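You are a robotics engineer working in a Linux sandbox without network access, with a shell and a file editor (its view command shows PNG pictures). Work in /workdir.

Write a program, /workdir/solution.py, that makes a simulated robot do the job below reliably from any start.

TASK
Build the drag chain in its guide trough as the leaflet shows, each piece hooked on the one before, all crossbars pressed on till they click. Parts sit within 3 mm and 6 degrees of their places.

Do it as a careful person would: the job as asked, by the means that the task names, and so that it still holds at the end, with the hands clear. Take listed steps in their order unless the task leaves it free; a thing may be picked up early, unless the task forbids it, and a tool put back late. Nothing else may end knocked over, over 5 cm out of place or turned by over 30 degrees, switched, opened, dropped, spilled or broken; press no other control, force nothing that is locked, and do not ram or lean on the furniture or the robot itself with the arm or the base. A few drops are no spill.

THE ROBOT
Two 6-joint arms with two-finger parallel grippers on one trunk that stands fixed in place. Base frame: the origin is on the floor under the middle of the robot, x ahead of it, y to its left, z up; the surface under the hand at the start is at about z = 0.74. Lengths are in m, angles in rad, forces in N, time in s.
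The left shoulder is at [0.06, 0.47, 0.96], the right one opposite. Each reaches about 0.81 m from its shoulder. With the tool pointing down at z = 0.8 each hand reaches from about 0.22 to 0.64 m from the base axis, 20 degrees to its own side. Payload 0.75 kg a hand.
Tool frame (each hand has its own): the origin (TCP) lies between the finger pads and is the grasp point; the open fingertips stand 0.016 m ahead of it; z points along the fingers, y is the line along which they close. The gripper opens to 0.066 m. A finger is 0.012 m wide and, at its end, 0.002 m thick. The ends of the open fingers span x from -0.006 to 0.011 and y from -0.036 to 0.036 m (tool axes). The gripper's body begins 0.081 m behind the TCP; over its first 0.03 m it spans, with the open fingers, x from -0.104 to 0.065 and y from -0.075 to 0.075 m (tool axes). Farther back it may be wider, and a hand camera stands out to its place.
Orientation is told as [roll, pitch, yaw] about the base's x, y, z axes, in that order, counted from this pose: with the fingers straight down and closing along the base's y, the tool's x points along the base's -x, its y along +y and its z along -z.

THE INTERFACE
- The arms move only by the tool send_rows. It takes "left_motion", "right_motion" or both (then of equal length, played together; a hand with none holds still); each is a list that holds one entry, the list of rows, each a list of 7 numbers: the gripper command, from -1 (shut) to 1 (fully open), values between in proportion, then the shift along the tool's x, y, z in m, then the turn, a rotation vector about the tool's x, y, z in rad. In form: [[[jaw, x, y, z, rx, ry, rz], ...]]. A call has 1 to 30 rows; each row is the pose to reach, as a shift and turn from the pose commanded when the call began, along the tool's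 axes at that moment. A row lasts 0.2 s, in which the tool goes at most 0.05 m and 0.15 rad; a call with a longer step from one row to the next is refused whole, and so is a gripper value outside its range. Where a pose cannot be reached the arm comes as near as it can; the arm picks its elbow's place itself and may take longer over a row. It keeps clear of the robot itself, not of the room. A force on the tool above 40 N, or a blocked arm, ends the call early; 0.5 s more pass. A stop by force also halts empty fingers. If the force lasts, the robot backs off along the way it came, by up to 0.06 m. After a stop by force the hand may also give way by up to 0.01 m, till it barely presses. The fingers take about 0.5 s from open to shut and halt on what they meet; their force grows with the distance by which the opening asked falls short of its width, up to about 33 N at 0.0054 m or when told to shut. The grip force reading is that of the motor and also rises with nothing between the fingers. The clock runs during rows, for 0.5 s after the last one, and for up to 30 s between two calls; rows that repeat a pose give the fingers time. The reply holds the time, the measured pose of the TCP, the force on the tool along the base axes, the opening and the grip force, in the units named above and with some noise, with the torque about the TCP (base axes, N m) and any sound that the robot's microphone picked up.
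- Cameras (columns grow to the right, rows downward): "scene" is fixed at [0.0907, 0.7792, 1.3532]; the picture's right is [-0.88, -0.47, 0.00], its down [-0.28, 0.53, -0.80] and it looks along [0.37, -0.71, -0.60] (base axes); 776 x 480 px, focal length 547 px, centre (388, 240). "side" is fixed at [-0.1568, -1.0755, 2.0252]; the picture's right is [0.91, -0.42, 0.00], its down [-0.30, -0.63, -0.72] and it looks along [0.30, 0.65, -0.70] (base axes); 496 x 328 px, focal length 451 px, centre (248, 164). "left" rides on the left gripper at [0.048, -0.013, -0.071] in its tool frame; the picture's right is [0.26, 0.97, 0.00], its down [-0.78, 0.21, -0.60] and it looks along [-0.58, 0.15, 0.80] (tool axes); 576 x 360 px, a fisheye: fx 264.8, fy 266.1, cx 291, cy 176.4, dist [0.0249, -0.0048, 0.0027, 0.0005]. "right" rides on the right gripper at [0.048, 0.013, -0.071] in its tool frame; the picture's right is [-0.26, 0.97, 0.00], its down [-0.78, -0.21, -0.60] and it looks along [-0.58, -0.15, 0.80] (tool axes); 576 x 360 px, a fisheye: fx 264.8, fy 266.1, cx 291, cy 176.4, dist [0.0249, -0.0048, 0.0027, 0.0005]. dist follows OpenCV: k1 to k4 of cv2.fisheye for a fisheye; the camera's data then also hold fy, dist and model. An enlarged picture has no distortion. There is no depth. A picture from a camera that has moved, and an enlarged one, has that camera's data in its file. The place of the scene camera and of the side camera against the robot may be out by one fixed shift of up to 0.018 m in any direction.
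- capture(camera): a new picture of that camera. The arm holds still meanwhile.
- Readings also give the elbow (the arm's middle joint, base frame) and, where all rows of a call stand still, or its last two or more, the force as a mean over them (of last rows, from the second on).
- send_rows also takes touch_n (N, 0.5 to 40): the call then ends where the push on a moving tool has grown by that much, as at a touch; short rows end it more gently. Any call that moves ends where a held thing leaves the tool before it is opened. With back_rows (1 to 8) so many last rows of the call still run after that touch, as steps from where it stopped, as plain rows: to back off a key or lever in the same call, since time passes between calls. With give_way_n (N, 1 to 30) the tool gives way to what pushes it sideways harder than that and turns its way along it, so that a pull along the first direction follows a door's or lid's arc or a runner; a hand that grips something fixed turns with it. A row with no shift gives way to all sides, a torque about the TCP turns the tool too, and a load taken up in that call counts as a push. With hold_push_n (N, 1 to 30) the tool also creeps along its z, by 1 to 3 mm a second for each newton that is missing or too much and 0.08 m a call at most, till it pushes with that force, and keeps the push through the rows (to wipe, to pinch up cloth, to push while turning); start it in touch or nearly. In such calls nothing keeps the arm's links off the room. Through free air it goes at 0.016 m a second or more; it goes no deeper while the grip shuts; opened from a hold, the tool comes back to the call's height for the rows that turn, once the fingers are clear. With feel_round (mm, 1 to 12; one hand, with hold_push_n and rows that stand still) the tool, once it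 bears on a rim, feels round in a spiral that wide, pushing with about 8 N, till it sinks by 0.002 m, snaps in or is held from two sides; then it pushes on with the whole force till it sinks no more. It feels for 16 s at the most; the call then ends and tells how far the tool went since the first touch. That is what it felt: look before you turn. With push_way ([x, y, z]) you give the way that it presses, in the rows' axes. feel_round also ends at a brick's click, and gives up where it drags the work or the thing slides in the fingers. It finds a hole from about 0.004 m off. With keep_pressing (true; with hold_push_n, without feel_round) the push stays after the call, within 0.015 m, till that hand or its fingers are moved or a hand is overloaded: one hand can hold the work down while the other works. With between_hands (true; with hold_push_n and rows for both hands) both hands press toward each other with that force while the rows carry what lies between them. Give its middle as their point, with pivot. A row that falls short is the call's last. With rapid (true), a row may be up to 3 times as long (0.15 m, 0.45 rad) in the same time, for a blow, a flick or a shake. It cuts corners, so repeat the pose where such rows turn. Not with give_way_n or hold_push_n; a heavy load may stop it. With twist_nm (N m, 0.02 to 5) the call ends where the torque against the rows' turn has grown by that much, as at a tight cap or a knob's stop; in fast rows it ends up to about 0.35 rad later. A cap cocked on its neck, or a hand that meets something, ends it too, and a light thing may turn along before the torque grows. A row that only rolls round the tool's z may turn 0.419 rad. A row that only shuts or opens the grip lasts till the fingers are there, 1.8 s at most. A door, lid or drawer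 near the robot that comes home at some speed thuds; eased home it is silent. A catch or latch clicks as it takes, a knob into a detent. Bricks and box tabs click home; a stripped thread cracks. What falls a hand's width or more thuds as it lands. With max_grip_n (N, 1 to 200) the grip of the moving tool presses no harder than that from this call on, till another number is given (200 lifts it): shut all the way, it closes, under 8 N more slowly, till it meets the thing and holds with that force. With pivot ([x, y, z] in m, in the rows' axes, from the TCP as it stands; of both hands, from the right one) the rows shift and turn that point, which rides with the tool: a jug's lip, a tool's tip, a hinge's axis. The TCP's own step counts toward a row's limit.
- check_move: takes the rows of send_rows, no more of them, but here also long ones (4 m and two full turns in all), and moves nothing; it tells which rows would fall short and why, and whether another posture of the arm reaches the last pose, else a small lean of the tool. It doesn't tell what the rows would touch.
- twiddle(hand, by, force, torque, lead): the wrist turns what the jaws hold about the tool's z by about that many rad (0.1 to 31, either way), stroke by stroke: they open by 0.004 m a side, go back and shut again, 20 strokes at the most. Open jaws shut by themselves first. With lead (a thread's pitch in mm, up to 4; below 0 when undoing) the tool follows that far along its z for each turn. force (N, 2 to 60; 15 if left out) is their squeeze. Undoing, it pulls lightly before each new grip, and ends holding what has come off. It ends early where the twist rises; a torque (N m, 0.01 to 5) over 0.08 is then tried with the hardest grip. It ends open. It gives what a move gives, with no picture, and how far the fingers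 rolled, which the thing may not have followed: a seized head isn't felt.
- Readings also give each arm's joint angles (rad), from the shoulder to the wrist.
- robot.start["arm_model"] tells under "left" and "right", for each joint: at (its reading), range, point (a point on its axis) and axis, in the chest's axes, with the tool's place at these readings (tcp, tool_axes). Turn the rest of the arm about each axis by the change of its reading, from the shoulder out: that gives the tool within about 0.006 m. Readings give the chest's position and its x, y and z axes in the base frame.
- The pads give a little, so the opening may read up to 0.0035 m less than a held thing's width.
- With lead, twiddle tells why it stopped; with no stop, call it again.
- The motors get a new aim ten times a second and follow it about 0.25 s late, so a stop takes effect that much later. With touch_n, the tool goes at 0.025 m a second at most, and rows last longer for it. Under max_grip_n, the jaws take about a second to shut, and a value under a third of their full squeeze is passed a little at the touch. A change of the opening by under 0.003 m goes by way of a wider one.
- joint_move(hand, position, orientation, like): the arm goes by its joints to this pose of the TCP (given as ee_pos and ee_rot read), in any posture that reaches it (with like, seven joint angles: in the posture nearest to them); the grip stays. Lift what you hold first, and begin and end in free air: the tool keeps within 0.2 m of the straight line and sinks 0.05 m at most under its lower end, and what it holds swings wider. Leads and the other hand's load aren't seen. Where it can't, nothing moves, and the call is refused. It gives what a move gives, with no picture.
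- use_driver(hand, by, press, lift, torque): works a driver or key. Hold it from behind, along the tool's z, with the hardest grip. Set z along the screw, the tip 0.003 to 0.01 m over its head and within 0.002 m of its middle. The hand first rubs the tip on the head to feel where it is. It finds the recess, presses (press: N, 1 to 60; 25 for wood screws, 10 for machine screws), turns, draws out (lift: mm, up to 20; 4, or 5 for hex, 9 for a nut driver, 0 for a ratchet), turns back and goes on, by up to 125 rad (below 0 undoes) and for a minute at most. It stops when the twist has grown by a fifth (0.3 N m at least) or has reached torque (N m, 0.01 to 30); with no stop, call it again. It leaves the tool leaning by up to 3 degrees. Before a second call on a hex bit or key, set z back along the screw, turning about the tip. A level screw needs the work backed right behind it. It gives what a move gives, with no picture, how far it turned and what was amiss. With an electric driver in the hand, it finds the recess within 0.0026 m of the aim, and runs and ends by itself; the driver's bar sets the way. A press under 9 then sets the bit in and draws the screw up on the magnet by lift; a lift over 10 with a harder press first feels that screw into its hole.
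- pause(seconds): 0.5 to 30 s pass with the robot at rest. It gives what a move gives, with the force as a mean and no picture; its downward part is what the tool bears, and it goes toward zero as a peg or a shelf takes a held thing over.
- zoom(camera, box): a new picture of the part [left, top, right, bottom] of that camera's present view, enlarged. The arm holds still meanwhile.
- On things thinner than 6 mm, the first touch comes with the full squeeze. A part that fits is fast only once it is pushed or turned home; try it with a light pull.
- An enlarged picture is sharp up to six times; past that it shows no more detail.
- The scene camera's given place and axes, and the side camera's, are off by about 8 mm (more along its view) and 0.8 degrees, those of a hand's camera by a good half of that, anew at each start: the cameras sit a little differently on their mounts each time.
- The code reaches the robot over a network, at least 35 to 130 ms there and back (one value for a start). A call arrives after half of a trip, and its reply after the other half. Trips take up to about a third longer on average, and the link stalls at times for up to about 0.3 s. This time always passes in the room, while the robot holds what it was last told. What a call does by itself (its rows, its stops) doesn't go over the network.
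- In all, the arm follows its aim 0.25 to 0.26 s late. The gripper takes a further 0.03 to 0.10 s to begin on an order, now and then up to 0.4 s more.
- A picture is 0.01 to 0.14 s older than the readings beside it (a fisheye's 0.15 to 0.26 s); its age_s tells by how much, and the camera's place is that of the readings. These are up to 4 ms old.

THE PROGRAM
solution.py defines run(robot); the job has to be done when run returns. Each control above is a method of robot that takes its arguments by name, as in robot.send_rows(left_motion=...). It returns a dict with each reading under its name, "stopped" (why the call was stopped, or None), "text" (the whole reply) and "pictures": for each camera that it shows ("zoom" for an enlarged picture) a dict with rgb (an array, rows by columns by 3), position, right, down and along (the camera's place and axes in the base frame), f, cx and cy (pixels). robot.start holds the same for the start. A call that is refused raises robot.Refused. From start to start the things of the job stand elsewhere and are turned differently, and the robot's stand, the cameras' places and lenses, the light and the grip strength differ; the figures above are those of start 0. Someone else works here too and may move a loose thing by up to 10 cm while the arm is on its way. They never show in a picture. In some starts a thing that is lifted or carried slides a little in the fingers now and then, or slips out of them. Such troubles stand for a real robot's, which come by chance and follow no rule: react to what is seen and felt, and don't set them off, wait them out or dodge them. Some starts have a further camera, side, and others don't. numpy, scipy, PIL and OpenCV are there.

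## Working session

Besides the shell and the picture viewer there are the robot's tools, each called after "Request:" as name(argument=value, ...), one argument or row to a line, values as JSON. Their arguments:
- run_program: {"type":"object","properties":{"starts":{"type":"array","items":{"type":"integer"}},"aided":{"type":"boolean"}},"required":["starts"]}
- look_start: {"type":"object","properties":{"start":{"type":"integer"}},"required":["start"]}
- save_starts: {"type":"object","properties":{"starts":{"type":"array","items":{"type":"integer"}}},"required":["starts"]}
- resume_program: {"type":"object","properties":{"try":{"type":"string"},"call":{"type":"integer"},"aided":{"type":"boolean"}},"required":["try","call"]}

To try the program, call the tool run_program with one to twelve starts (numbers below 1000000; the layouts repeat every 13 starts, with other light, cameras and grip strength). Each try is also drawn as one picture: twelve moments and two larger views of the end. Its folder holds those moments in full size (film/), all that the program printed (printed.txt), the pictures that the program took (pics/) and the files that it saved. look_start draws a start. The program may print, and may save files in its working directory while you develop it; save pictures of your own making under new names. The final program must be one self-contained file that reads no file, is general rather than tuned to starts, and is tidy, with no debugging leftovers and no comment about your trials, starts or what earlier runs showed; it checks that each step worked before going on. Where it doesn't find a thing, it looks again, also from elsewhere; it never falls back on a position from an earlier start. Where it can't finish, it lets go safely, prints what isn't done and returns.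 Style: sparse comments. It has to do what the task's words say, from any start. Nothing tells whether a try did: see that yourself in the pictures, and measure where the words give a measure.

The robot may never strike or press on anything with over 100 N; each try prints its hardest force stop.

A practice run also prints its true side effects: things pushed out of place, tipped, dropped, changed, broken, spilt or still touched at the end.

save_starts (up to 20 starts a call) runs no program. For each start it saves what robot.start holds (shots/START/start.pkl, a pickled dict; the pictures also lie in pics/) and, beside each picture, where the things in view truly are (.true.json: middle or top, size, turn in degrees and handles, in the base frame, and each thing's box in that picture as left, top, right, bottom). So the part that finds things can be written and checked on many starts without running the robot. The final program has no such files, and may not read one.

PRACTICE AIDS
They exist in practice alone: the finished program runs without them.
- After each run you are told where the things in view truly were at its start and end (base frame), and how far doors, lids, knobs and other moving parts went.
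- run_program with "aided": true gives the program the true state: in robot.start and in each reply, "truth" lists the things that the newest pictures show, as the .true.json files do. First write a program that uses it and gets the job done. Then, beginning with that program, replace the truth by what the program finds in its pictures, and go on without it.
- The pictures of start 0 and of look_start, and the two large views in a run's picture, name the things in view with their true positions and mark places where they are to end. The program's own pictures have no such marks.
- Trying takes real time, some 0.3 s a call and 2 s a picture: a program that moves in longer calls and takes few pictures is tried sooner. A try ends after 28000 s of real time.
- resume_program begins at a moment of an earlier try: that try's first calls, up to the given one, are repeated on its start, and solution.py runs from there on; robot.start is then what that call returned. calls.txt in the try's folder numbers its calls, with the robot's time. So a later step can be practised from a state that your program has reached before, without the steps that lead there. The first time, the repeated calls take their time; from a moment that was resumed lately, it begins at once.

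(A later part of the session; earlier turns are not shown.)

View /workdir/runs/013_start0/film.png

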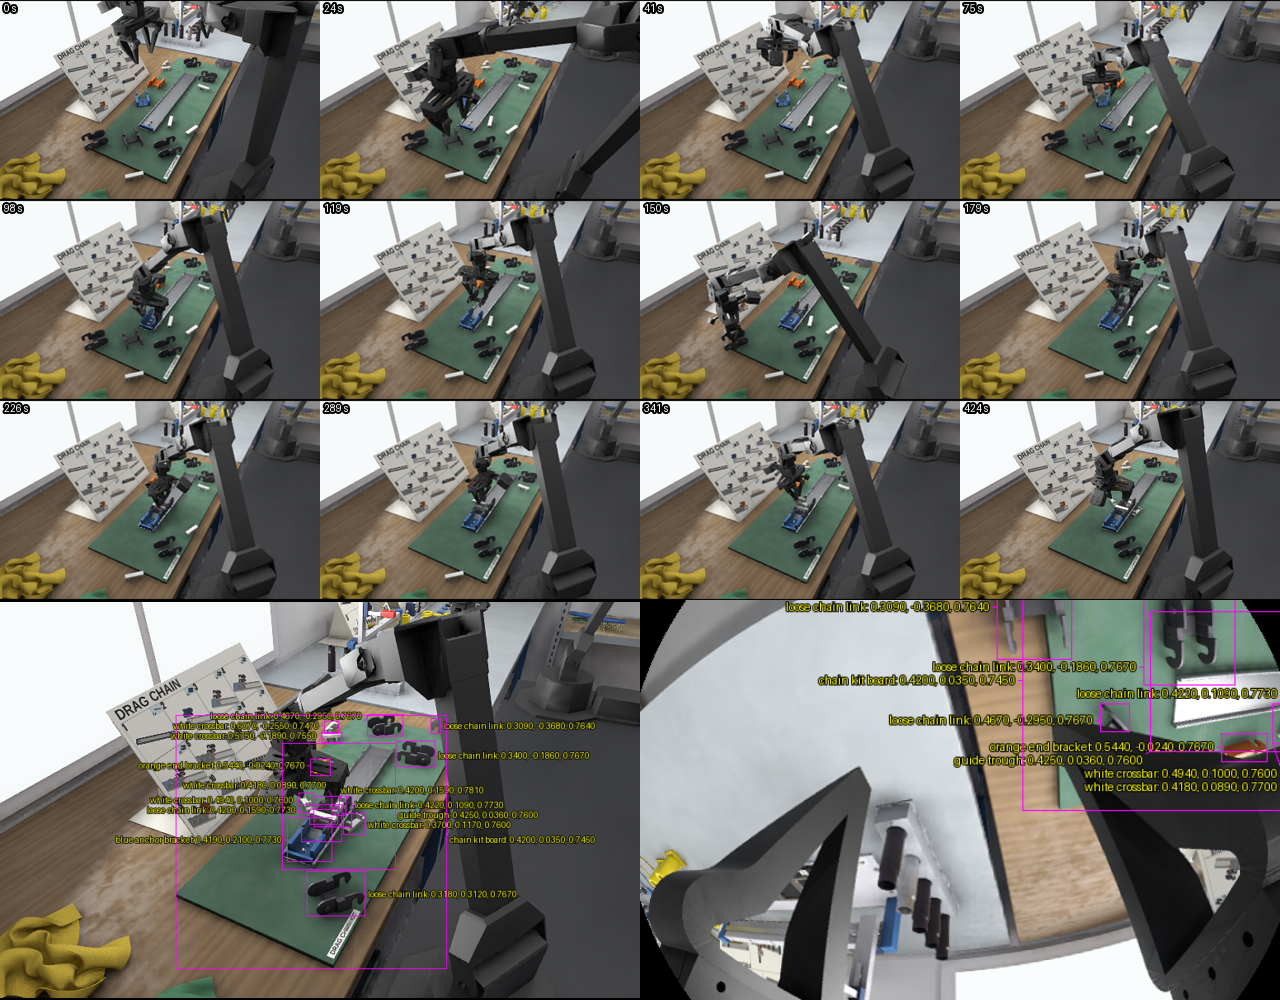

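```bash
cd /workdir; python3 - <<'E'
import pickle,glob
for r in sorted(glob.glob('runs/013*')):
    L=pickle.load(open(r+'/log.pkl','rb'))
    base=set(L[2][2])|set(L[3][2])|set(L[1][2])
    for i,(n,k,rep) in enumerate(L):
        ex=[k for k in rep if k not in base and 'allow' not in k]
        if ex or 'ound' in rep['text'] : print(r,i,[(k,rep[k]) for k in ex], [l for l in rep['text'].split('\n') if 'ound' in l])
E
for s in 1 3 7; do grep -A32 -m1 "MOVE bar" runs/013_start$s/notes.txt | cut -c1-130| tail -24; done; ls runs/013_start0/pics | head -60 | tr '\n' ' '; cat dev/mos.py
```

```text
runs/013_start0 0 [('arm_model', {'left': {'at': [0.45239, 0.06702, 0.0, 1.38946, 0.00192, 1.6989, 0.45012], 'range': [[-3.05433, 3.05433], [-1.81514, 1.22173], [0.0, 0.0], [0.03491, 3.10669], [-3.05433, 3.05433], [-1.8326, 2.19911], [-3.05433, 3.05433]], 'point': [[0.06, 0.47, -0.048], [0.06, 0.47, 0.0], [0.06, 0.47, 0.0], [0.1315, 0.4352, 0.2953], [0.3102, 0.3484, 0.3182], [0.3995, 0.3049, 0.3296], [0.3982, 0.3054, 0.2248]], 'axis': [[0.0, 0.0, -1.0], [0.4372, 0.8994, 0.0], [0.0, 0.0, 0.0], [0.4372, 0.8994, 0.0], [-0.8935, 0.4343, -0.1141], [0.4374, 0.8993, -0.0018], [0.0132, -0.0044, 0.9999]], 'slides': [False, False, False, False, False, False, False], 'tcp': [0.397, 0.3058, 0.1299], 'tool_axes': [[-0.9999, 0.0018, 0.0124], [0.0018, 1.0, 0.0043], [-0.0124, 0.0044, -0.9999]]}, 'right': {'at': [0.92729, 0.38467, 0.0, 1.15017, 0.00052, 1.62403, 0.92293], 'range': [[-3.05433, 3.05433], [-1.81514, 1.22173], [0.0, 0.0], [0.03491, 3.10669], [-3.05433, 3.05433], [-1.8326, 2.19911], [-3.05433, 3.05433]], 'point': [[0.06, -0.47, -0.0481], [0.06, -0.47, 0.0], [0.06, -0.47, 0.0], [0.1607, -0.3358, 0.2557], [0.2806, -0.1759, 0.263], [0.3406, -0.096, 0.2666], [0.3394, -0.0974, 0.1618]], 'axis':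 [[0.0, 0.0, 1.0], [-0.7999, 0.6001, 0.0], [0.0, 0.0, 0.0], [-0.7999, 0.6001, 0.0], [0.5997, 0.7994, 0.0361], [-0.8, 0.6001, 0.0006], [-0.0108, -0.0134, -0.9999]], 'slides': [False, False, False, False, False, False, False], 'tcp': [0.3385, -0.0987, 0.0669], 'tool_axes': [[-0.9999, -0.0035, 0.01], [-0.0037, 0.9999, -0.0134], [-0.01, -0.0134, -0.9999]]}})] []
runs/013_start0 160 [('heard', 'snap')] []
runs/013_start0 171 [('stops so far', '1, the hardest at 42 N'), ('stopped in row 3 (left hand)', 'the force on the tool passed its limit at 42 N (the readings are from after the stop); the commanded pose is now the measured one')] []
runs/013_start0 172 [('stops so far', '1, the hardest at 42 N')] []
runs/013_start0 173 [('stops so far', '1, the hardest at 42 N')] []
runs/013_start0 174 [('stops so far', '1, the hardest at 42 N')] []
runs/013_start0 175 [('stops so far', '1, the hardest at 42 N')] []
runs/013_start0 176 [('stops so far', '1, the hardest at 42 N')] []
runs/013_start0 177 [('stops so far', '1, the hardest at 42 N')] []
runs/013_start0 179 [('stops so far', '1, the hardest at 42 N')] []
runs/013_start0 180 [('stops so far', '1, the hardest at 42 N')] []
runs/013_start0 181 [('stops so far', '1, the hardest at 42 N')] []
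runs/013_start0 183 [('stops so far', '1, the hardest at 42 N')] []
runs/013_start0 184 [('stops so far', '1, the hardest at 42 N')] []
runs/013_start0 186 [('stops so far', '1, the hardest at 42 N')] []
runs/013_start0 188 [('stops so far', '1, the hardest at 42 N')] []
runs/013_start0 189 [('stops so far', '1, the hardest at 42 N')] []
runs/013_start0 190 [('stops so far', '1, the hardest at 42 N')] []
runs/013_start0 191 [('stops so far', '1, the hardest at 42 N')] []
runs/013_start0 192 [('stops so far', '1, the hardest at 42 N')] []
runs/013_start0 194 [('stops so far', '1, the hardest at 42 N')] []
runs/013_start0 195 [('stops so far', '1, the hardest at 42 N')] []
runs/013_start0 197 [('stops so far', '1, the hardest at 42 N')] []
runs/013_start0 199 [('stops so far', '1, the hardest at 42 N')] []
runs/013_start0 200 [('stops so far', '1, the hardest at 42 N')] []
runs/013_start0 201 [('stops so far', '1, the hardest at 42 N')] []
runs/013_start0 202 [('stops so far', '1, the hardest at 42 N')] []
runs/013_start0 203 [('stops so far', '1, the hardest at 42 N')] []
runs/013_start0 204 [('stops so far', '1, the hardest at 42 N')] []
runs/013_start0 205 [('stops so far', '1, the hardest at 42 N')] []
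runs/013_start0 206 [('stops so far', '1, the hardest at 42 N')] []
runs/013_start0 207 [('stops so far', '1, the hardest at 42 N')] []
runs/013_start0 208 [('stops so far', '1, the hardest at 42 N')] []
runs/013_start0 210 [('stops so far', '1, the hardest at 42 N')] []
runs/013_start0 211 [('stops so far', '1, the hardest at 42 N')] []
runs/013_start0 212 [('stops so far', '1, the hardest at 42 N')] []
runs/013_start0 214 [('stops so far', '1, the hardest at 42 N')] []
runs/013_start0 215 [('stops so far', '1, the hardest at 42 N')] []
runs/013_start0 217 [('stops so far', '1, the hardest at 42 N')] []
runs/013_start0 219 [('stops so far', '1, the hardest at 42 N')] []
runs/013_start0 220 [('stops so far', '1, the hardest at 42 N')] []
runs/013_start0 221 [('stops so far', '1, the hardest at 42 N')] []
runs/013_start0 222 [('stops so far', '1, the hardest at 42 N')] []
runs/013_start0 223 [('stops so far', '1, the hardest at 42 N')] []
runs/013_start0 224 [('stops so far', '1, the hardest at 42 N')] []
runs/013_start0 226 [('stops so far', '1, the hardest at 42 N')] []
runs/013_start0 228 [('heard', 'pop'), ('stops so far', '1, the hardest at 42 N')] []
runs/013_start0 230 [('stops so far', '1, the hardest at 42 N')] []
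runs/013_start0 231 [('stops so far', '1, the hardest at 42 N')] []
runs/013_start0 232 [('heard', 'snap'), ('stops so far', '1, the hardest at 42 N')] []
runs/013_start0 233 [('heard', 'pop'), ('stops so far', '1, the hardest at 42 N')] []
runs/013_start0 234 [('stops so far', '1, the hardest at 42 N')] []
runs/013_start0 236 [('heard', 'snap'), ('stops so far', '1, the hardest at 42 N')] []
runs/013_start0 237 [('stops so far', '1, the hardest at 42 N')] []
runs/013_start0 238 [('stops so far', '1, the hardest at 42 N')] []
runs/013_start0 240 [('stops so far', '1, the hardest at 42 N')] []
runs/013_start0 242 [('stops so far', '1, the hardest at 42 N')] []
runs/013_start0 244 [('stops so far', '1, the hardest at 42 N')] []
runs/013_start0 245 [('stops so far', '1, the hardest at 42 N')] []
runs/013_start0 246 [('stops so far', '1, the hardest at 42 N')] []
runs/013_start0 247 [('stops so far', '1, the hardest at 42 N')] []
runs/013_start0 248 [('stops so far', '1, the hardest at 42 N')] []
runs/013_start0 250 [('stops so far', '1, the hardest at 42 N')] []
runs/013_start0 252 [('stops so far', '1, the hardest at 42 N')] []
runs/013_start0 253 [('stops so far', '1, the hardest at 42 N')] []
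runs/013_start0 255 [('stops so far', '1, the hardest at 42 N')] []
runs/013_start0 256 [('stops so far', '1, the hardest at 42 N')] []
runs/013_start0 257 [('stops so far', '1, the hardest at 42 N')] []
runs/013_start0 258 [('heard', 'pop'), ('stops so far', '1, the hardest at 42 N')] []
runs/013_start0 259 [('stops so far', '1, the hardest at 42 N')] []
runs/013_start0 260 [('heard', 'snap'), ('stops so far', '1, the hardest at 42 N')] []
runs/013_start0 261 [('stops so far', '1, the hardest at 42 N')] []
runs/013_start0 263 [('stops so far', '1, the hardest at 42 N')] []
runs/013_start0 264 [('stops so far', '1, the hardest at 42 N')] []
runs/013_start0 265 [('stops so far', '1, the hardest at 42 N')] []
runs/013_start0 267 [('stops so far', '1, the hardest at 42 N')] []
runs/013_start0 269 [('stops so far', '1, the hardest at 42 N')] []
runs/013_start0 271 [('stops so far', '1, the hardest at 42 N')] []
runs/013_start0 273 [('stops so far', '1, the hardest at 42 N')] []
runs/013_start0 274 [('stops so far', '1, the hardest at 42 N')] []
runs/013_start0 275 [('stops so far', '1, the hardest at 42 N')] []
runs/013_start0 276 [('stops so far', '1, the hardest at 42 N')] []
runs/013_start0 277 [('stops so far', '1, the hardest at 42 N')] []
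runs/013_start0 278 [('stops so far', '1, the hardest at 42 N')] []
runs/013_start0 280 [('stops so far', '1, the hardest at 42 N')] []
runs/013_start0 282 [('stops so far', '1, the hardest at 42 N')] []
runs/013_start0 283 [('heard', 'pop'), ('stops so far', '1, the hardest at 42 N')] []
runs/013_start0 285 [('stops so far', '1, the hardest at 42 N')] []
runs/013_start0 286 [('stops so far', '1, the hardest at 42 N')] []
runs/013_start0 287 [('heard', 'snap'), ('stops so far', '1, the hardest at 42 N')] []
runs/013_start0 288 [('stops so far', '1, the hardest at 42 N')] []
runs/013_start0 289 [('heard', 'pop'), ('stops so far', '1, the hardest at 42 N')] []
runs/013_start0 291 [('stops so far', '1, the hardest at 42 N')] []
runs/013_start0 292 [('stops so far', '1, the hardest at 42 N')] []
runs/013_start0 293 [('stops so far', '1, the hardest at 42 N')] []
runs/013_start1 0 [('arm_model', {'left': {'at': [0.88157, 0.15115, 0.0, 1.37061, -0.00035, 1.63502, 0.8786], 'range': [[-3.05433, 3.05433], [-1.81514, 1.22173], [0.0, 0.0], [0.03491, 3.10669], [-3.05433, 3.05433], [-1.8326, 2.19911], [-3.05433, 3.05433]], 'point': [[0.06, 0.47, -0.0481], [0.06, 0.47, 0.0], [0.06, 0.47, 0.0], [0.1262, 0.3897, 0.2876], [0.2532, 0.2355, 0.2974], [0.3167, 0.1585, 0.3023], [0.3157, 0.1597, 0.1976]], 'axis': [[0.0, 0.0, -1.0], [0.7718, 0.6359, 0.0], [0.0, 0.0, 0.0], [0.7718, 0.6359, 0.0], [-0.6352, 0.7708, -0.049], [0.7717, 0.6359, 0.0004], [0.0094, -0.012, 0.9999]], 'slides': [False, False, False, False, False, False, False], 'tcp': [0.3149, 0.1609, 0.1026], 'tool_axes': [[-1.0, 0.0022, 0.0086], [0.0023, 0.9999, 0.012], [-0.0086, 0.012, -0.9999]]}, 'right': {'at': [0.89535, 0.22672, 0.0, 1.26693, 0.0007, 1.66365, 0.89134], 'range': [[-3.05433, 3.05433], [-1.81514, 1.22173], [0.0, 0.0], [0.03491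, 3.10669], [-3.05433, 3.05433], [-1.8326, 2.19911], [-3.05433, 3.05433]], 'point': [[0.06, -0.47, -0.048], [0.06, -0.47, 0.0], [0.06, -0.47, 0.0], [0.1385, -0.3721, 0.2789], [0.2631, -0.2165, 0.2943], [0.3255, -0.1386, 0.302], [0.3244, -0.1399, 0.1973]], 'axis': [[0.0, 0.0, 1.0], [-0.7804, 0.6252, 0.0], [0.0, 0.0, 0.0], [-0.7804, 0.6252, 0.0], [0.6234, 0.7781, 0.0771], [-0.7805, 0.6252, 0.0007], [-0.0104, -0.0118, -0.9999]], 'slides': [False, False, False, False, False, False, False], 'tcp': [0.3235, -0.141, 0.1023], 'tool_axes': [[-0.9999, -0.0032, 0.0096], [-0.0033, 0.9999, -0.0118], [-0.0096, -0.0118, -0.9999]]}})] []
runs/013_start1 185 [('heard', 'snap')] []
runs/013_start1 212 [('heard', 'pop')] []
runs/013_start1 217 [('heard', 'snap')] []
runs/013_start1 218 [('heard', 'pop')] []
runs/013_start1 219 [('heard', 'snap')] []
runs/013_start1 221 [('stops so far', '1, the hardest at 44 N'), ('stopped in row 10 (left hand)', 'the force on the tool passed its limit at 44 N (the readings are from after the stop); the commanded pose is now the measured one')] []
runs/013_start1 223 [('stops so far', '1, the hardest at 44 N')] []
runs/013_start1 224 [('stops so far', '1, the hardest at 44 N')] []
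runs/013_start1 225 [('stops so far', '1, the hardest at 44 N')] []
runs/013_start1 227 [('stops so far', '1, the hardest at 44 N')] []
runs/013_start1 229 [('stops so far', '1, the hardest at 44 N')] []
runs/013_start1 231 [('stops so far', '1, the hardest at 44 N')] []
runs/013_start1 233 [('stops so far', '1, the hardest at 44 N')] []
runs/013_start1 234 [('stops so far', '1, the hardest at 44 N')] []
runs/013_start1 235 [('stops so far', '1, the hardest at 44 N')] []
runs/013_start1 236 [('stops so far', '1, the hardest at 44 N')] []
runs/013_start1 237 [('stops so far', '1, the hardest at 44 N')] []
runs/013_start1 238 [('stops so far', '1, the hardest at 44 N')] []
runs/013_start1 239 [('stops so far', '1, the hardest at 44 N')] []
runs/013_start1 240 [('stops so far', '1, the hardest at 44 N')] []
runs/013_start1 241 [('stops so far', '1, the hardest at 44 N')] []
runs/013_start1 242 [('stops so far', '1, the hardest at 44 N')] []
runs/013_start1 243 [('stops so far', '1, the hardest at 44 N')] []
runs/013_start1 244 [('stops so far', '1, the hardest at 44 N')] []
runs/013_start1 245 [('stops so far', '1, the hardest at 44 N')] []
runs/013_start1 247 [('stops so far', '1, the hardest at 44 N')] []
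runs/013_start1 248 [('stops so far', '1, the hardest at 44 N')] []
runs/013_start1 250 [('stops so far', '1, the hardest at 44 N')] []
runs/013_start1 251 [('heard', 'pop'), ('stops so far', '1, the hardest at 44 N')] []
runs/013_start1 253 [('stops so far', '1, the hardest at 44 N')] []
runs/013_start1 254 [('heard', 'snap'), ('stops so far', '1, the hardest at 44 N')] []
runs/013_start1 255 [('stops so far', '1, the hardest at 44 N')] []
runs/013_start1 256 [('heard', 'pop'), ('stops so far', '1, the hardest at 44 N')] []
runs/013_start1 257 [('stops so far', '1, the hardest at 44 N')] []
runs/013_start1 259 [('stops so far', '1, the hardest at 44 N')] []
runs/013_start1 260 [('stops so far', '1, the hardest at 44 N')] []
runs/013_start1 261 [('stops so far', '1, the hardest at 44 N')] []
runs/013_start1 263 [('stops so far', '1, the hardest at 44 N')] []
runs/013_start1 264 [('stops so far', '1, the hardest at 44 N')] []
runs/013_start3 0 [('arm_model', {'left': {'at': [0.68469, 0.03246, 0.0, 1.45281, 0.00175, 1.6715, 0.68225], 'range': [[-3.05433, 3.05433], [-1.81514, 1.22173], [0.0, 0.0], [0.03491, 3.10669], [-3.05433, 3.05433], [-1.8326, 2.19911], [-3.05433, 3.05433]], 'point': [[0.06, 0.47, -0.048], [0.06, 0.47, 0.0], [0.06, 0.47, 0.0], [0.1136, 0.4262, 0.2979], [0.268, 0.3002, 0.315], [0.3452, 0.2372, 0.3236], [0.3439, 0.2381, 0.2188]], 'axis': [[0.0, 0.0, -1.0], [0.6324, 0.7747, 0.0], [0.0, 0.0, 0.0], [0.6324, 0.7747, 0.0], [-0.7718, 0.6301, -0.0855], [0.6325, 0.7746, -0.0017], [0.0128, -0.0083, 0.9999]], 'slides': [False, False, False, False, False, False, False], 'tcp': [0.3427, 0.2388, 0.1238], 'tool_axes': [[-0.9999, 0.0017, 0.012], [0.0018, 1.0, 0.0083], [-0.012, 0.0083, -0.9999]]}, 'right': {'at': [1.07216, 0.38973, 0.0, 1.06343, 0.00105, 1.70484, 1.06744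], 'range': [[-3.05433, 3.05433], [-1.81514, 1.22173], [0.0, 0.0], [0.03491, 3.10669], [-3.05433, 3.05433], [-1.8326, 2.19911], [-3.05433, 3.05433]], 'point': [[0.06, -0.47, -0.048], [0.06, -0.47, 0.0], [0.06, -0.47, 0.0], [0.1409, -0.3215, 0.2549], [0.2358, -0.1471, 0.2784], [0.2833, -0.0599, 0.2901], [0.2824, -0.0614, 0.1854]], 'axis': [[0.0, 0.0, 1.0], [-0.8782, 0.4783, 0.0], [0.0, 0.0, 0.0], [-0.8782, 0.4783, 0.0], [0.475, 0.8721, 0.1174], [-0.8783, 0.4782, 0.001], [-0.0087, -0.0139, -0.9999]], 'slides': [False, False, False, False, False, False, False], 'tcp': [0.2817, -0.0627, 0.0904], 'tool_axes': [[-1.0, -0.0039, 0.0079], [-0.004, 0.9999, -0.0138], [-0.0079, -0.0139, -0.9999]]}})] []
runs/013_start3 180 [('heard', 'snap')] []
runs/013_start3 196 [('stops so far', '1, the hardest at 41 N'), ('stopped in row 3 (left hand)', 'the force on the tool passed its limit at 41 N (the readings are from after the stop); the commanded pose is now the measured one')] []
runs/013_start3 197 [('heard', 'pop'), ('stops so far', '1, the hardest at 41 N')] []
runs/013_start3 198 [('heard', 'snap'), ('stops so far', '1, the hardest at 41 N')] []
runs/013_start3 200 [('heard', 'pop'), ('stops so far', '1, the hardest at 41 N')] []
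runs/013_start3 201 [('stops so far', '1, the hardest at 41 N')] []
runs/013_start3 202 [('stops so far', '1, the hardest at 41 N')] []
runs/013_start3 204 [('stops so far', '1, the hardest at 41 N')] []
runs/013_start3 206 [('stops so far', '1, the hardest at 41 N')] []
runs/013_start3 208 [('stops so far', '1, the hardest at 41 N')] []
runs/013_start3 209 [('stops so far', '1, the hardest at 41 N')] []
runs/013_start3 210 [('stops so far', '1, the hardest at 41 N')] []
runs/013_start3 211 [('stops so far', '1, the hardest at 41 N')] []
runs/013_start3 212 [('stops so far', '1, the hardest at 41 N')] []
runs/013_start3 213 [('stops so far', '1, the hardest at 41 N')] []
runs/013_start3 215 [('stops so far', '1, the hardest at 41 N')] []
runs/013_start3 217 [('stops so far', '1, the hardest at 41 N')] []
runs/013_start3 219 [('stops so far', '1, the hardest at 41 N')] []
runs/013_start3 220 [('stops so far', '1, the hardest at 41 N')] []
runs/013_start3 221 [('stops so far', '1, the hardest at 41 N')] []
runs/013_start3 222 [('stops so far', '1, the hardest at 41 N')] []
runs/013_start3 223 [('stops so far', '1, the hardest at 41 N')] []
runs/013_start3 225 [('stops so far', '1, the hardest at 41 N')] []
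runs/013_start3 226 [('stops so far', '1, the hardest at 41 N')] []
runs/013_start3 227 [('stops so far', '1, the hardest at 41 N')] []
runs/013_start3 229 [('stops so far', '1, the hardest at 41 N')] []
runs/013_start3 230 [('stops so far', '1, the hardest at 41 N')] []
runs/013_start3 232 [('stops so far', '1, the hardest at 41 N')] []
runs/013_start3 234 [('stops so far', '1, the hardest at 41 N')] []
runs/013_start3 235 [('stops so far', '1, the hardest at 41 N')] []
runs/013_start3 236 [('stops so far', '1, the hardest at 41 N')] []
runs/013_start3 237 [('stops so far', '1, the hardest at 41 N')] []
runs/013_start3 238 [('stops so far', '1, the hardest at 41 N')] []
runs/013_start3 240 [('stops so far', '1, the hardest at 41 N')] []
runs/013_start3 241 [('stops so far', '1, the hardest at 41 N')] []
runs/013_start3 243 [('stops so far', '1, the hardest at 41 N')] []
runs/013_start3 245 [('stops so far', '1, the hardest at 41 N')] []
runs/013_start3 246 [('stops so far', '1, the hardest at 41 N')] []
runs/013_start3 247 [('stops so far', '1, the hardest at 41 N')] []
runs/013_start3 248 [('stops so far', '1, the hardest at 41 N')] []
runs/013_start3 249 [('stops so far', '1, the hardest at 41 N')] []
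runs/013_start3 250 [('stops so far', '1, the hardest at 41 N')] []
runs/013_start3 252 [('stops so far', '1, the hardest at 41 N')] []
runs/013_start3 253 [('stops so far', '1, the hardest at 41 N')] []
runs/013_start3 254 [('stops so far', '1, the hardest at 41 N')] []
runs/013_start3 256 [('stops so far', '1, the hardest at 41 N')] []
runs/013_start3 258 [('stops so far', '1, the hardest at 41 N')] []
runs/013_start3 260 [('stops so far', '1, the hardest at 41 N')] []
runs/013_start3 261 [('stops so far', '1, the hardest at 41 N')] []
runs/013_start3 262 [('stops so far', '1, the hardest at 41 N')] []
runs/013_start3 263 [('stops so far', '1, the hardest at 41 N')] []
runs/013_start3 265 [('stops so far', '1, the hardest at 41 N')] []
runs/013_start3 267 [('stops so far', '1, the hardest at 41 N')] []
runs/013_start3 269 [('stops so far', '1, the hardest at 41 N')] []
runs/013_start3 270 [('stops so far', '1, the hardest at 41 N')] []
runs/013_start3 271 [('stops so far', '1, the hardest at 41 N')] []
runs/013_start3 272 [('stops so far', '1, the hardest at 41 N')] []
runs/013_start3 273 [('stops so far', '1, the hardest at 41 N')] []
runs/013_start3 274 [('stops so far', '1, the hardest at 41 N')] []
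runs/013_start3 276 [('stops so far', '1, the hardest at 41 N')] []
runs/013_start3 277 [('stops so far', '1, the hardest at 41 N')] []
runs/013_start3 278 [('stops so far', '1, the hardest at 41 N')] []
runs/013_start3 280 [('stops so far', '1, the hardest at 41 N')] []
runs/013_start3 281 [('stops so far', '1, the hardest at 41 N')] []
runs/013_start3 283 [('stops so far', '1, the hardest at 41 N')] []
runs/013_start3 285 [('stops so far', '1, the hardest at 41 N')] []
runs/013_start3 286 [('stops so far', '1, the hardest at 41 N')] []
runs/013_start3 287 [('stops so far', '1, the hardest at 41 N')] []
runs/013_start3 288 [('stops so far', '1, the hardest at 41 N')] []
runs/013_start3 289 [('stops so far', '1, the hardest at 41 N')] []
runs/013_start3 290 [('stops so far', '1, the hardest at 41 N')] []
runs/013_start3 291 [('stops so far', '1, the hardest at 41 N')] []
runs/013_start3 293 [('stops so far', '1, the hardest at 41 N')] []
runs/013_start3 295 [('stops so far', '1, the hardest at 41 N')] []
runs/013_start3 296 [('stops so far', '1, the hardest at 41 N')] []
runs/013_start3 298 [('stops so far', '1, the hardest at 41 N')] []
runs/013_start3 299 [('stops so far', '1, the hardest at 41 N')] []
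runs/013_start3 300 [('stops so far', '1, the hardest at 41 N')] []
runs/013_start3 301 [('stops so far', '1, the hardest at 41 N')] []
runs/013_start3 302 [('stops so far', '1, the hardest at 41 N')] []
runs/013_start3 304 [('stops so far', '1, the hardest at 41 N')] []
runs/013_start3 305 [('stops so far', '1, the hardest at 41 N')] []
runs/013_start3 306 [('stops so far', '1, the hardest at 41 N')] []
runs/013_start3 308 [('stops so far', '1, the hardest at 41 N')] []
runs/013_start7 0 [('arm_model', {'left': {'at': [0.70756, 0.12078, 0.0, 1.44251, 0.00244, 1.59366, 0.70389], 'range': [[-3.05433, 3.05433], [-1.81514, 1.22173], [0.0, 0.0], [0.03491, 3.10669], [-3.05433, 3.05433], [-1.8326, 2.19911], [-3.05433, 3.05433]], 'point': [[0.06, 0.47, -0.0481], [0.06, 0.47, 0.0], [0.06, 0.47, 0.0], [0.1324, 0.4081, 0.2906], [0.2844, 0.2781, 0.2921], [0.3604, 0.2131, 0.2929], [0.359, 0.2139, 0.1881]], 'axis': [[0.0, 0.0, -1.0], [0.65, 0.7599, 0.0], [0.0, 0.0, 0.0], [0.65, 0.7599, 0.0], [-0.7599, 0.65, -0.0075], [0.65, 0.7599, -0.0024], [0.0132, -0.0081, 0.9999]], 'slides': [False, False, False, False, False, False, False], 'tcp': [0.3578, 0.2147, 0.0932], 'tool_axes': [[-0.9999, 0.0029, 0.0125], [0.003, 1.0, 0.0081], [-0.0124, 0.0081, -0.9999]]}, 'right': {'at': [1.06989, 0.38764, 0.0, 0.98803, 0.00209, 1.78163, 1.065], 'range': [[-3.05433, 3.05433], [-1.81514, 1.22173], [0.0, 0.0], [0.03491, 3.10669], [-3.05433, 3.05433], [-1.8326, 2.19911], [-3.05433, 3.05433]], 'point': [[0.06, -0.47, -0.048], [0.06, -0.47, 0.0], [0.06, -0.47, 0.0], [0.1409, -0.3222, 0.2552], [0.2352, -0.15, 0.294], [0.2823, -0.064, 0.3134], [0.2813, -0.0654, 0.2086]], 'axis': [[0.0, 0.0, 1.0], [-0.8772, 0.4802, 0.0], [0.0, 0.0, 0.0], [-0.8772, 0.4802, 0.0], [0.4711, 0.8605, 0.1938], [-0.8774, 0.4798, 0.002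], [-0.0094, -0.013, -0.9999]], 'slides': [False, False, False, False, False, False, False], 'tcp': [0.2805, -0.0666, 0.1136], 'tool_axes': [[-1.0, -0.0044, 0.0087], [-0.0046, 0.9999, -0.0129], [-0.0086, -0.0129, -0.9999]]}})] []
runs/013_start7 161 [('heard', 'snap')] []
runs/013_start7 176 [('stops so far', '1, the hardest at 42 N'), ('stopped in row 3 (left hand)', 'the force on the tool passed its limit at 42 N (the readings are from after the stop); the commanded pose is now the measured one')] []
runs/013_start7 177 [('stops so far', '1, the hardest at 42 N')] []
runs/013_start7 178 [('stops so far', '1, the hardest at 42 N')] []
runs/013_start7 179 [('stops so far', '1, the hardest at 42 N')] []
runs/013_start7 180 [('stops so far', '1, the hardest at 42 N')] []
runs/013_start7 181 [('stops so far', '1, the hardest at 42 N')] []
runs/013_start7 183 [('heard', 'pop'), ('stops so far', '1, the hardest at 42 N')] []
runs/013_start7 184 [('stops so far', '1, the hardest at 42 N')] []
runs/013_start7 185 [('stops so far', '1, the hardest at 42 N')] []
[146 210s] above [ 1.32 -1.6  49.94 -4.67  0.01 -0.95]
[147 212s] line [-0.44  2.17 32.52 -0.14 -0.14 -0.1 ]
[148 212s] load 0.69 0.64 [ 0.92 -0.22 -0.39  0.37 -1.23  0.39] 0.0121
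[148 212s]    tool moved [-0.31  0.6   0.03  0.01 -0.07  0.02]
[149 213s]   sink 3 [ 1.65  1.07 31.94] [-1.11  0.02 -0.59] 2.9 [ 2.6  2.4 -1.5] 0
[150 214s]   sink 3 [ 1.67  0.33 29.28] [-0.88 -0.08 -0.64] 4.2 [ 1.1  2.4 -0.6] 0
[151 217s]   sink 12 [ 0.16 -2.55 23.68] [-0.91 -0.11 -0.83] 2.6 [-1.3 -0.8 -1.1] 0
[152 219s]   sink 3 [ 1.98 -0.48 26.57] [-0.7  -0.36 -0.83] 6.5 [-1.3 -1.7  0. ] 0
[153 222s]   sink 12 [-0.77  0.61 23.29] [-0.61 -0.36 -0.75] 7.3 [-1.7 -1.5 -0.1] 0
[154 224s]   sink 12 [ 0.04  0.52 23.29] [-0.61 -0.36 -0.87] 8.3 [-0.3 -1.1  1.3] 0
[155 227s]   sink 12 [-0.45 -0.11 21.49] [-0.61 -0.37 -0.77] 7.5 [-0.7 -1.9  0.2] 0
[156 230s]   sink 12 [ 1.18  0.12 19.5 ] [-0.42 -0.53 -0.81] 9.5 [-0.1 -0.2  0.1] 0
[157 233s]   sink 12 [-1.26  0.38 18.  ] [-0.51 -0.42 -0.81] 9.0 [-1.8 -2.3  0.5] 0
[158 236s]   sink 12 [ 0.08  0.53 13.6 ] [-0.5  -0.44 -0.72] 8.6 [ 0.  -0.1 -0.1] 0
[159 239s]   sink 12 [ 1.39  1.29 12.02] [-0.2  -0.7  -0.89] 11.0 [-1.5 -1.7  4.2] 0
[160 242s]   sink 12 [ 2.09  1.47 12.24] [ 0.11 -1.02 -0.84] 15.2 [-1.3 -1.4  6.7] 0
[161 245s]   sink 12 [ 2.48  1.62 11.59] [ 0.67 -1.44 -0.83] 18.6 [-1.2 -1.1  9.7] 0
[162 245s] load 0.69 0.64 [-0.75  0.19  0.1  -0.49 -0.74 -0.16] 0.0121
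[162 245s]    tool moved [ 0.04 -0.36  0.06  0.    0.09 -0.01]
[162 245s] down [ 3.08  0.85 11.46 -0.16 -1.95 -0.76]
[166 250s] FITTED bar 1 True [ 1.55 -0.3   7.2  -0.89 -7.16 -0.57] [51.26 -0.98 22.2 ]
[166 250s] MOVE bar 1 left 0.0 [380.35 258.14 761.1 ] [ 0  0 12] s90 p0 r0 None
[168 254s] hover True [ 0.02 -0.05  0.03  0.02 -0.13  0.01] [-0.44 -1.05 -3.51  0.42  0.07  0.09]
[170 256s] hover True [-0.04 -0.07  0.05  0.03 -0.04  0.06] [-0.41  0.57 -1.32  0.41  0.57 -0.19]
[166 234s] above [ 3.23 -0.78 50.25 -0.36  0.22  0.21]
[167 235s] line [-1.08  0.35 34.24  0.02 -0.1  -0.31]
[168 235s] load 0.67 0.62 [ 0.11  0.1  -0.25  0.73 -5.57 -0.24] 0.0123
[168 235s]    tool moved [ 0.07 -0.16  0.12 -0.   -0.03  0.08]
[169 236s]   sink 3 [-1.23  0.3  29.77] [-5.75  0.82  0.02] 0.0 [0.5  0.09 1.1 ] 0
[170 238s]   sink 3 [-2.26 -1.15 23.57] [-6.22  1.21  0.07] 0.0 [-2.04 -3.48  1.3 ] 0
[171 239s]   sink 3 [-1.43  0.08 22.46] [-6.16  1.15  0.06] 0.0 [-1.73 -2.68  0.5 ] 0
[172 240s]   sink 3 [ 0.19  0.75 21.93] [-6.04  1.05  0.17] 0.5 [-1.52 -2.18  0.5 ] 0
[173 241s]   sink 3 [ 0.99  1.36 21.92] [-6.04  1.05  0.16] 1.5 [-2.02 -1.68  0.5 ] 0
[174 242s]   sink 3 [ 2.12  2.5  21.56] [-5.74  0.77  0.13] 2.1 [1.01 0.89 0.8 ] 0
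[175 243s]   sink 3 [-0.66 -1.33 16.06] [-6.15  1.05  0.17] 0.0 [1.52 1.48 0.2 ] 0
[176 244s]   sink 3 [-0.02 -0.21 15.93] [-5.92  0.94  0.16] 3.9 [-0.11 -0.5   1.1 ] 0
[177 246s]   sink 3 [ 0.13  0.14 14.61] [-5.8   0.83  0.15] 6.5 [-2.12 -2.08  3.5 ] 0
[178 249s]   sink 12 [0.78 0.71 6.23] [-5.8   0.83  0.15] 2.2 [ 0.1 -0.1 -1. ] 0
[179 250s]   sink 3 [0.32 0.55 4.16] [-5.91  0.94  0.17] 4.1 [-1.32 -1.69  1.2 ] 0
[180 253s]   sink 12 [0.98 1.68 2.92] [-5.62  0.78  0.15] 6.9 [-2.94 -3.67  7.2 ] 0
[181 256s]   sink 12 [1.22 2.12 2.76] [-5.32  0.44  0.28] 10.7 [-4.66 -5.75 10.9 ] 0
[182 259s]   sink 12 [1.47 2.69 2.52] [-4.97  0.29  0.27] 14.5 [-3.64 -4.16 15.  ] 0
[183 262s]   sink 12 [1.68 3.09 2.34] [-4.38 -0.09  0.45] 18.3 [-4.66 -5.95 16.8 ] 0
[184 264s]   sink 12 [1.89 3.37 2.16] [-3.79 -0.58  0.44] 22.1 [-3.64 -3.86 20.1 ] 0
[185 268s]   sink 12 [2.18 3.71 2.01] [-3.31 -0.85  0.46] 25.9 [-2.82 -1.47 22.7 ] 0
[186 270s]   sink 12 [2.35 3.92 0.46] [-2.85 -1.23  0.35] 28.4 [-1.31 -0.49 24.2 ] 0
[187 272s]   sink 3 [ 2.43  4.12 -2.08] [-2.43 -1.5   0.36] 29.9 [ 1.74  3.78 26.3 ] 0
[188 273s]   sink 3 [ 2.76  3.32 -5.52] [-2.02 -1.88  0.3 ] 30.4 [ 4.58  7.05 20.8 ] 0
[150 229s] above [-1.7   0.52 48.81  1.86  1.98  0.2 ]
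[151 230s] line [ 0.69  0.06 32.12 -0.26 -0.15 -0.01]
[152 230s] load 0.73 0.68 [-0.03 -0.05 -0.01  0.15 -0.05 -0.06] 0.0121
[152 230s]    tool moved [ 0.03 -0.46 -0.16  0.09 -0.07 -0.11]
[153 232s]   sink 3 [ 1.18  1.14 29.08] [-0.12 -0.04 -0.14] 1.1 [-0.3  0.7  1.7] 0
[154 233s]   sink 3 [ 0.15 -0.24 23.68] [-0.12 -0.03 -0.12] 0.0 [0.4 0.5 0.4] 0
[155 234s]   sink 3 [-0.81 -0.18 19.69] [-0.23  0.08 -0.17] 0.0 [-0.9  0.   0.7] 0
[156 235s]   sink 3 [-0.91 -0.23 18.49] [-0.35  0.08 -0.11] 0.0 [-0.1 -0.3  0.9] 0
[157 236s]   sink 3 [-0.54 -0.01 14.19] [-0.35  0.08 -0.1 ] 0.0 [-0.9 -1.   0.8] 0
[158 238s]   sink 3 [ 0.08  0.82 10.78] [-0.11 -0.02 -0.1 ] 0.6 [ 0.4 -0.   1.2] 0
[159 239s]   sink 3 [-0.65  0.2   4.69] [-0.4   0.21 -0.09] 0.0 [-0.9 -1.1  0.9] 0
[160 240s]   sink 3 [0.09 0.74 2.99] [-0.34  0.09 -0.08] 2.3 [-0.8 -1.4  3.5] 0
[161 241s]   sink 3 [0.22 1.55 2.28] [-0.11 -0.02 -0.02] 5.6 [-2.8  -2.09  7.5 ] 0
[162 244s]   sink 12 [0.4  1.6  1.88] [ 0.18 -0.24  0.1 ] 9.2 [-4.01 -3.69 14.5 ] 0
[163 245s]   sink 3 [0.43 2.   1.58] [ 0.18 -0.3   0.1 ] 12.9 [-6.31 -5.89 20.4 ] 0
[164 246s]   sink 3 [0.62 2.25 1.48] [ 0.47 -0.52  0.1 ] 16.8 [-5.61 -6.29 23.1 ] 0
[165 248s]   sink 3 [0.9  2.46 0.98] [ 0.88 -0.79  0.33] 20.3 [-6.91 -6.28 25.9 ] 0
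[166 249s]   sink 3 [ 1.22  2.99 -0.12] [ 1.11 -0.9   0.4 ] 23.2 [-8.52 -7.38 27.7 ] 0
[167 250s]   sink 3 [ 1.29  4.06 -4.71] [ 1.81 -1.4   0.4 ] 22.6 [-3.1  -1.09 21.6 ] 0
[168 251s]   sink 3 [ 1.36  3.39 -9.21] [ 2.22 -1.68  0.41] 22.1 [ 0.41  2.4  22.  ] 0
[169 252s]   sink 3 [ 1.51  3.59 -9.29] [ 2.8  -2.07  0.4 ] 26.0 [ 2.11  5.   23.4 ] 0
[170 253s]   sink 3 [ 1.78  3.7  -9.48] [ 3.21 -2.46  0.39] 29.8 [ 1.61  4.4  27.4 ] 0
[171 254s]   sink 3 [  1.42   1.52 -14.08] [ 3.56 -2.5   0.4 ] 29.2 [ 3.52  8.49 23.1 ] 0
[172 256s]   sink 3 [  1.41   0.72 -16.97] [ 3.74 -2.73  0.28] 30.3 [ 5.42  8.99 20.1 ] 0
000_left.json 000_left.png 000_right.json 000_right.png 000_scene.json 000_scene.png 000_side.json 000_side.png 001_zoom.json 001_zoom.png 005_zoom.json 005_zoom.png 007_zoom.json 007_zoom.png 010_zoom.json 010_zoom.png 012_zoom.json 012_zoom.png 015_zoom.json 015_zoom.png 017_zoom.json 017_zoom.png 020_zoom.json 020_zoom.png 021_zoom.json 021_zoom.png 027_zoom.json 027_zoom.png 029_zoom.json 029_zoom.png 032_zoom.json 032_zoom.png 034_zoom.json 034_zoom.png 037_zoom.json 037_zoom.png 039_zoom.json 039_zoom.png 042_zoom.json 042_zoom.png 046_zoom.json 046_zoom.png 048_zoom.json 048_zoom.png 056_zoom.json 056_zoom.png 058_zoom.json 058_zoom.png 060_zoom.json 060_zoom.png 073_zoom.json 073_zoom.png 078_zoom.json 078_zoom.png 081_zoom.json 081_zoom.png 083_zoom.json 083_zoom.png 092_zoom.json 092_zoom.png import sys,cv2,numpy as np
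def mos(files,out,cols=2,scale=1.0):
    ims=[cv2.imread(f) if isinstance(f,str) else f for f in files]
    h=max(i.shape[0] for i in ims); w=max(i.shape[1] for i in ims)
    ims=[cv2.copyMakeBorder(i,0,h-i.shape[0],0,w-i.shape[1],0) for i in ims]
    while len(ims)%cols: ims.append(ims[0]*0)
    m=np.vstack([np.hstack(ims[i:i+cols]) for i in range(0,len(ims),cols)])
    if scale!=1: m=cv2.resize(m,None,fx=scale,fy=scale,interpolation=cv2.INTER_AREA if scale<1 else cv2.INTER_CUBIC)
    cv2.imwrite(out,m)
if __name__=='__main__':
    mos(sys.argv[4:],sys.argv[1],int(sys.argv[2]),float(sys.argv[3]))
```

```bash
cd /workdir; cat > dev/pic.py <<'E'
import sys,pickle,glob,os
sys.path.insert(0,'/workdir/dev'); from mos import mos
fs=[]; run=None; scale=0.7; cols=3
for a in sys.argv[1:]:
    if '_' in a:
        n,s=a.split('_'); run=f'/workdir/runs/{int(n):03d}_start{s}'; L=pickle.load(open(run+'/log.pkl','rb'))
        F=dict(zip([i for i,l in enumerate(L) if l[0]=='zoom'],sorted(glob.glob(run+'/pics/*_zoom.png'),key=lambda f:int(os.path.basename(f).split('_')[0]))))
    elif '.' in a: scale=float(a)
    elif a[0]=='c': cols=int(a[1:])
    else: fs.append(F[max(i for i in F if i<=int(a))])
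if os.path.exists('/workdir/pics/m0.png'): os.remove('/workdir/pics/m0.png')
mos(fs,'/workdir/pics/m0.png',min(cols,len(fs)),scale)
E
python3 dev/pic.py 13_0 67 79 95 99 139 151 178 182 13_1 166 0.75
```

```text
(no output)
```

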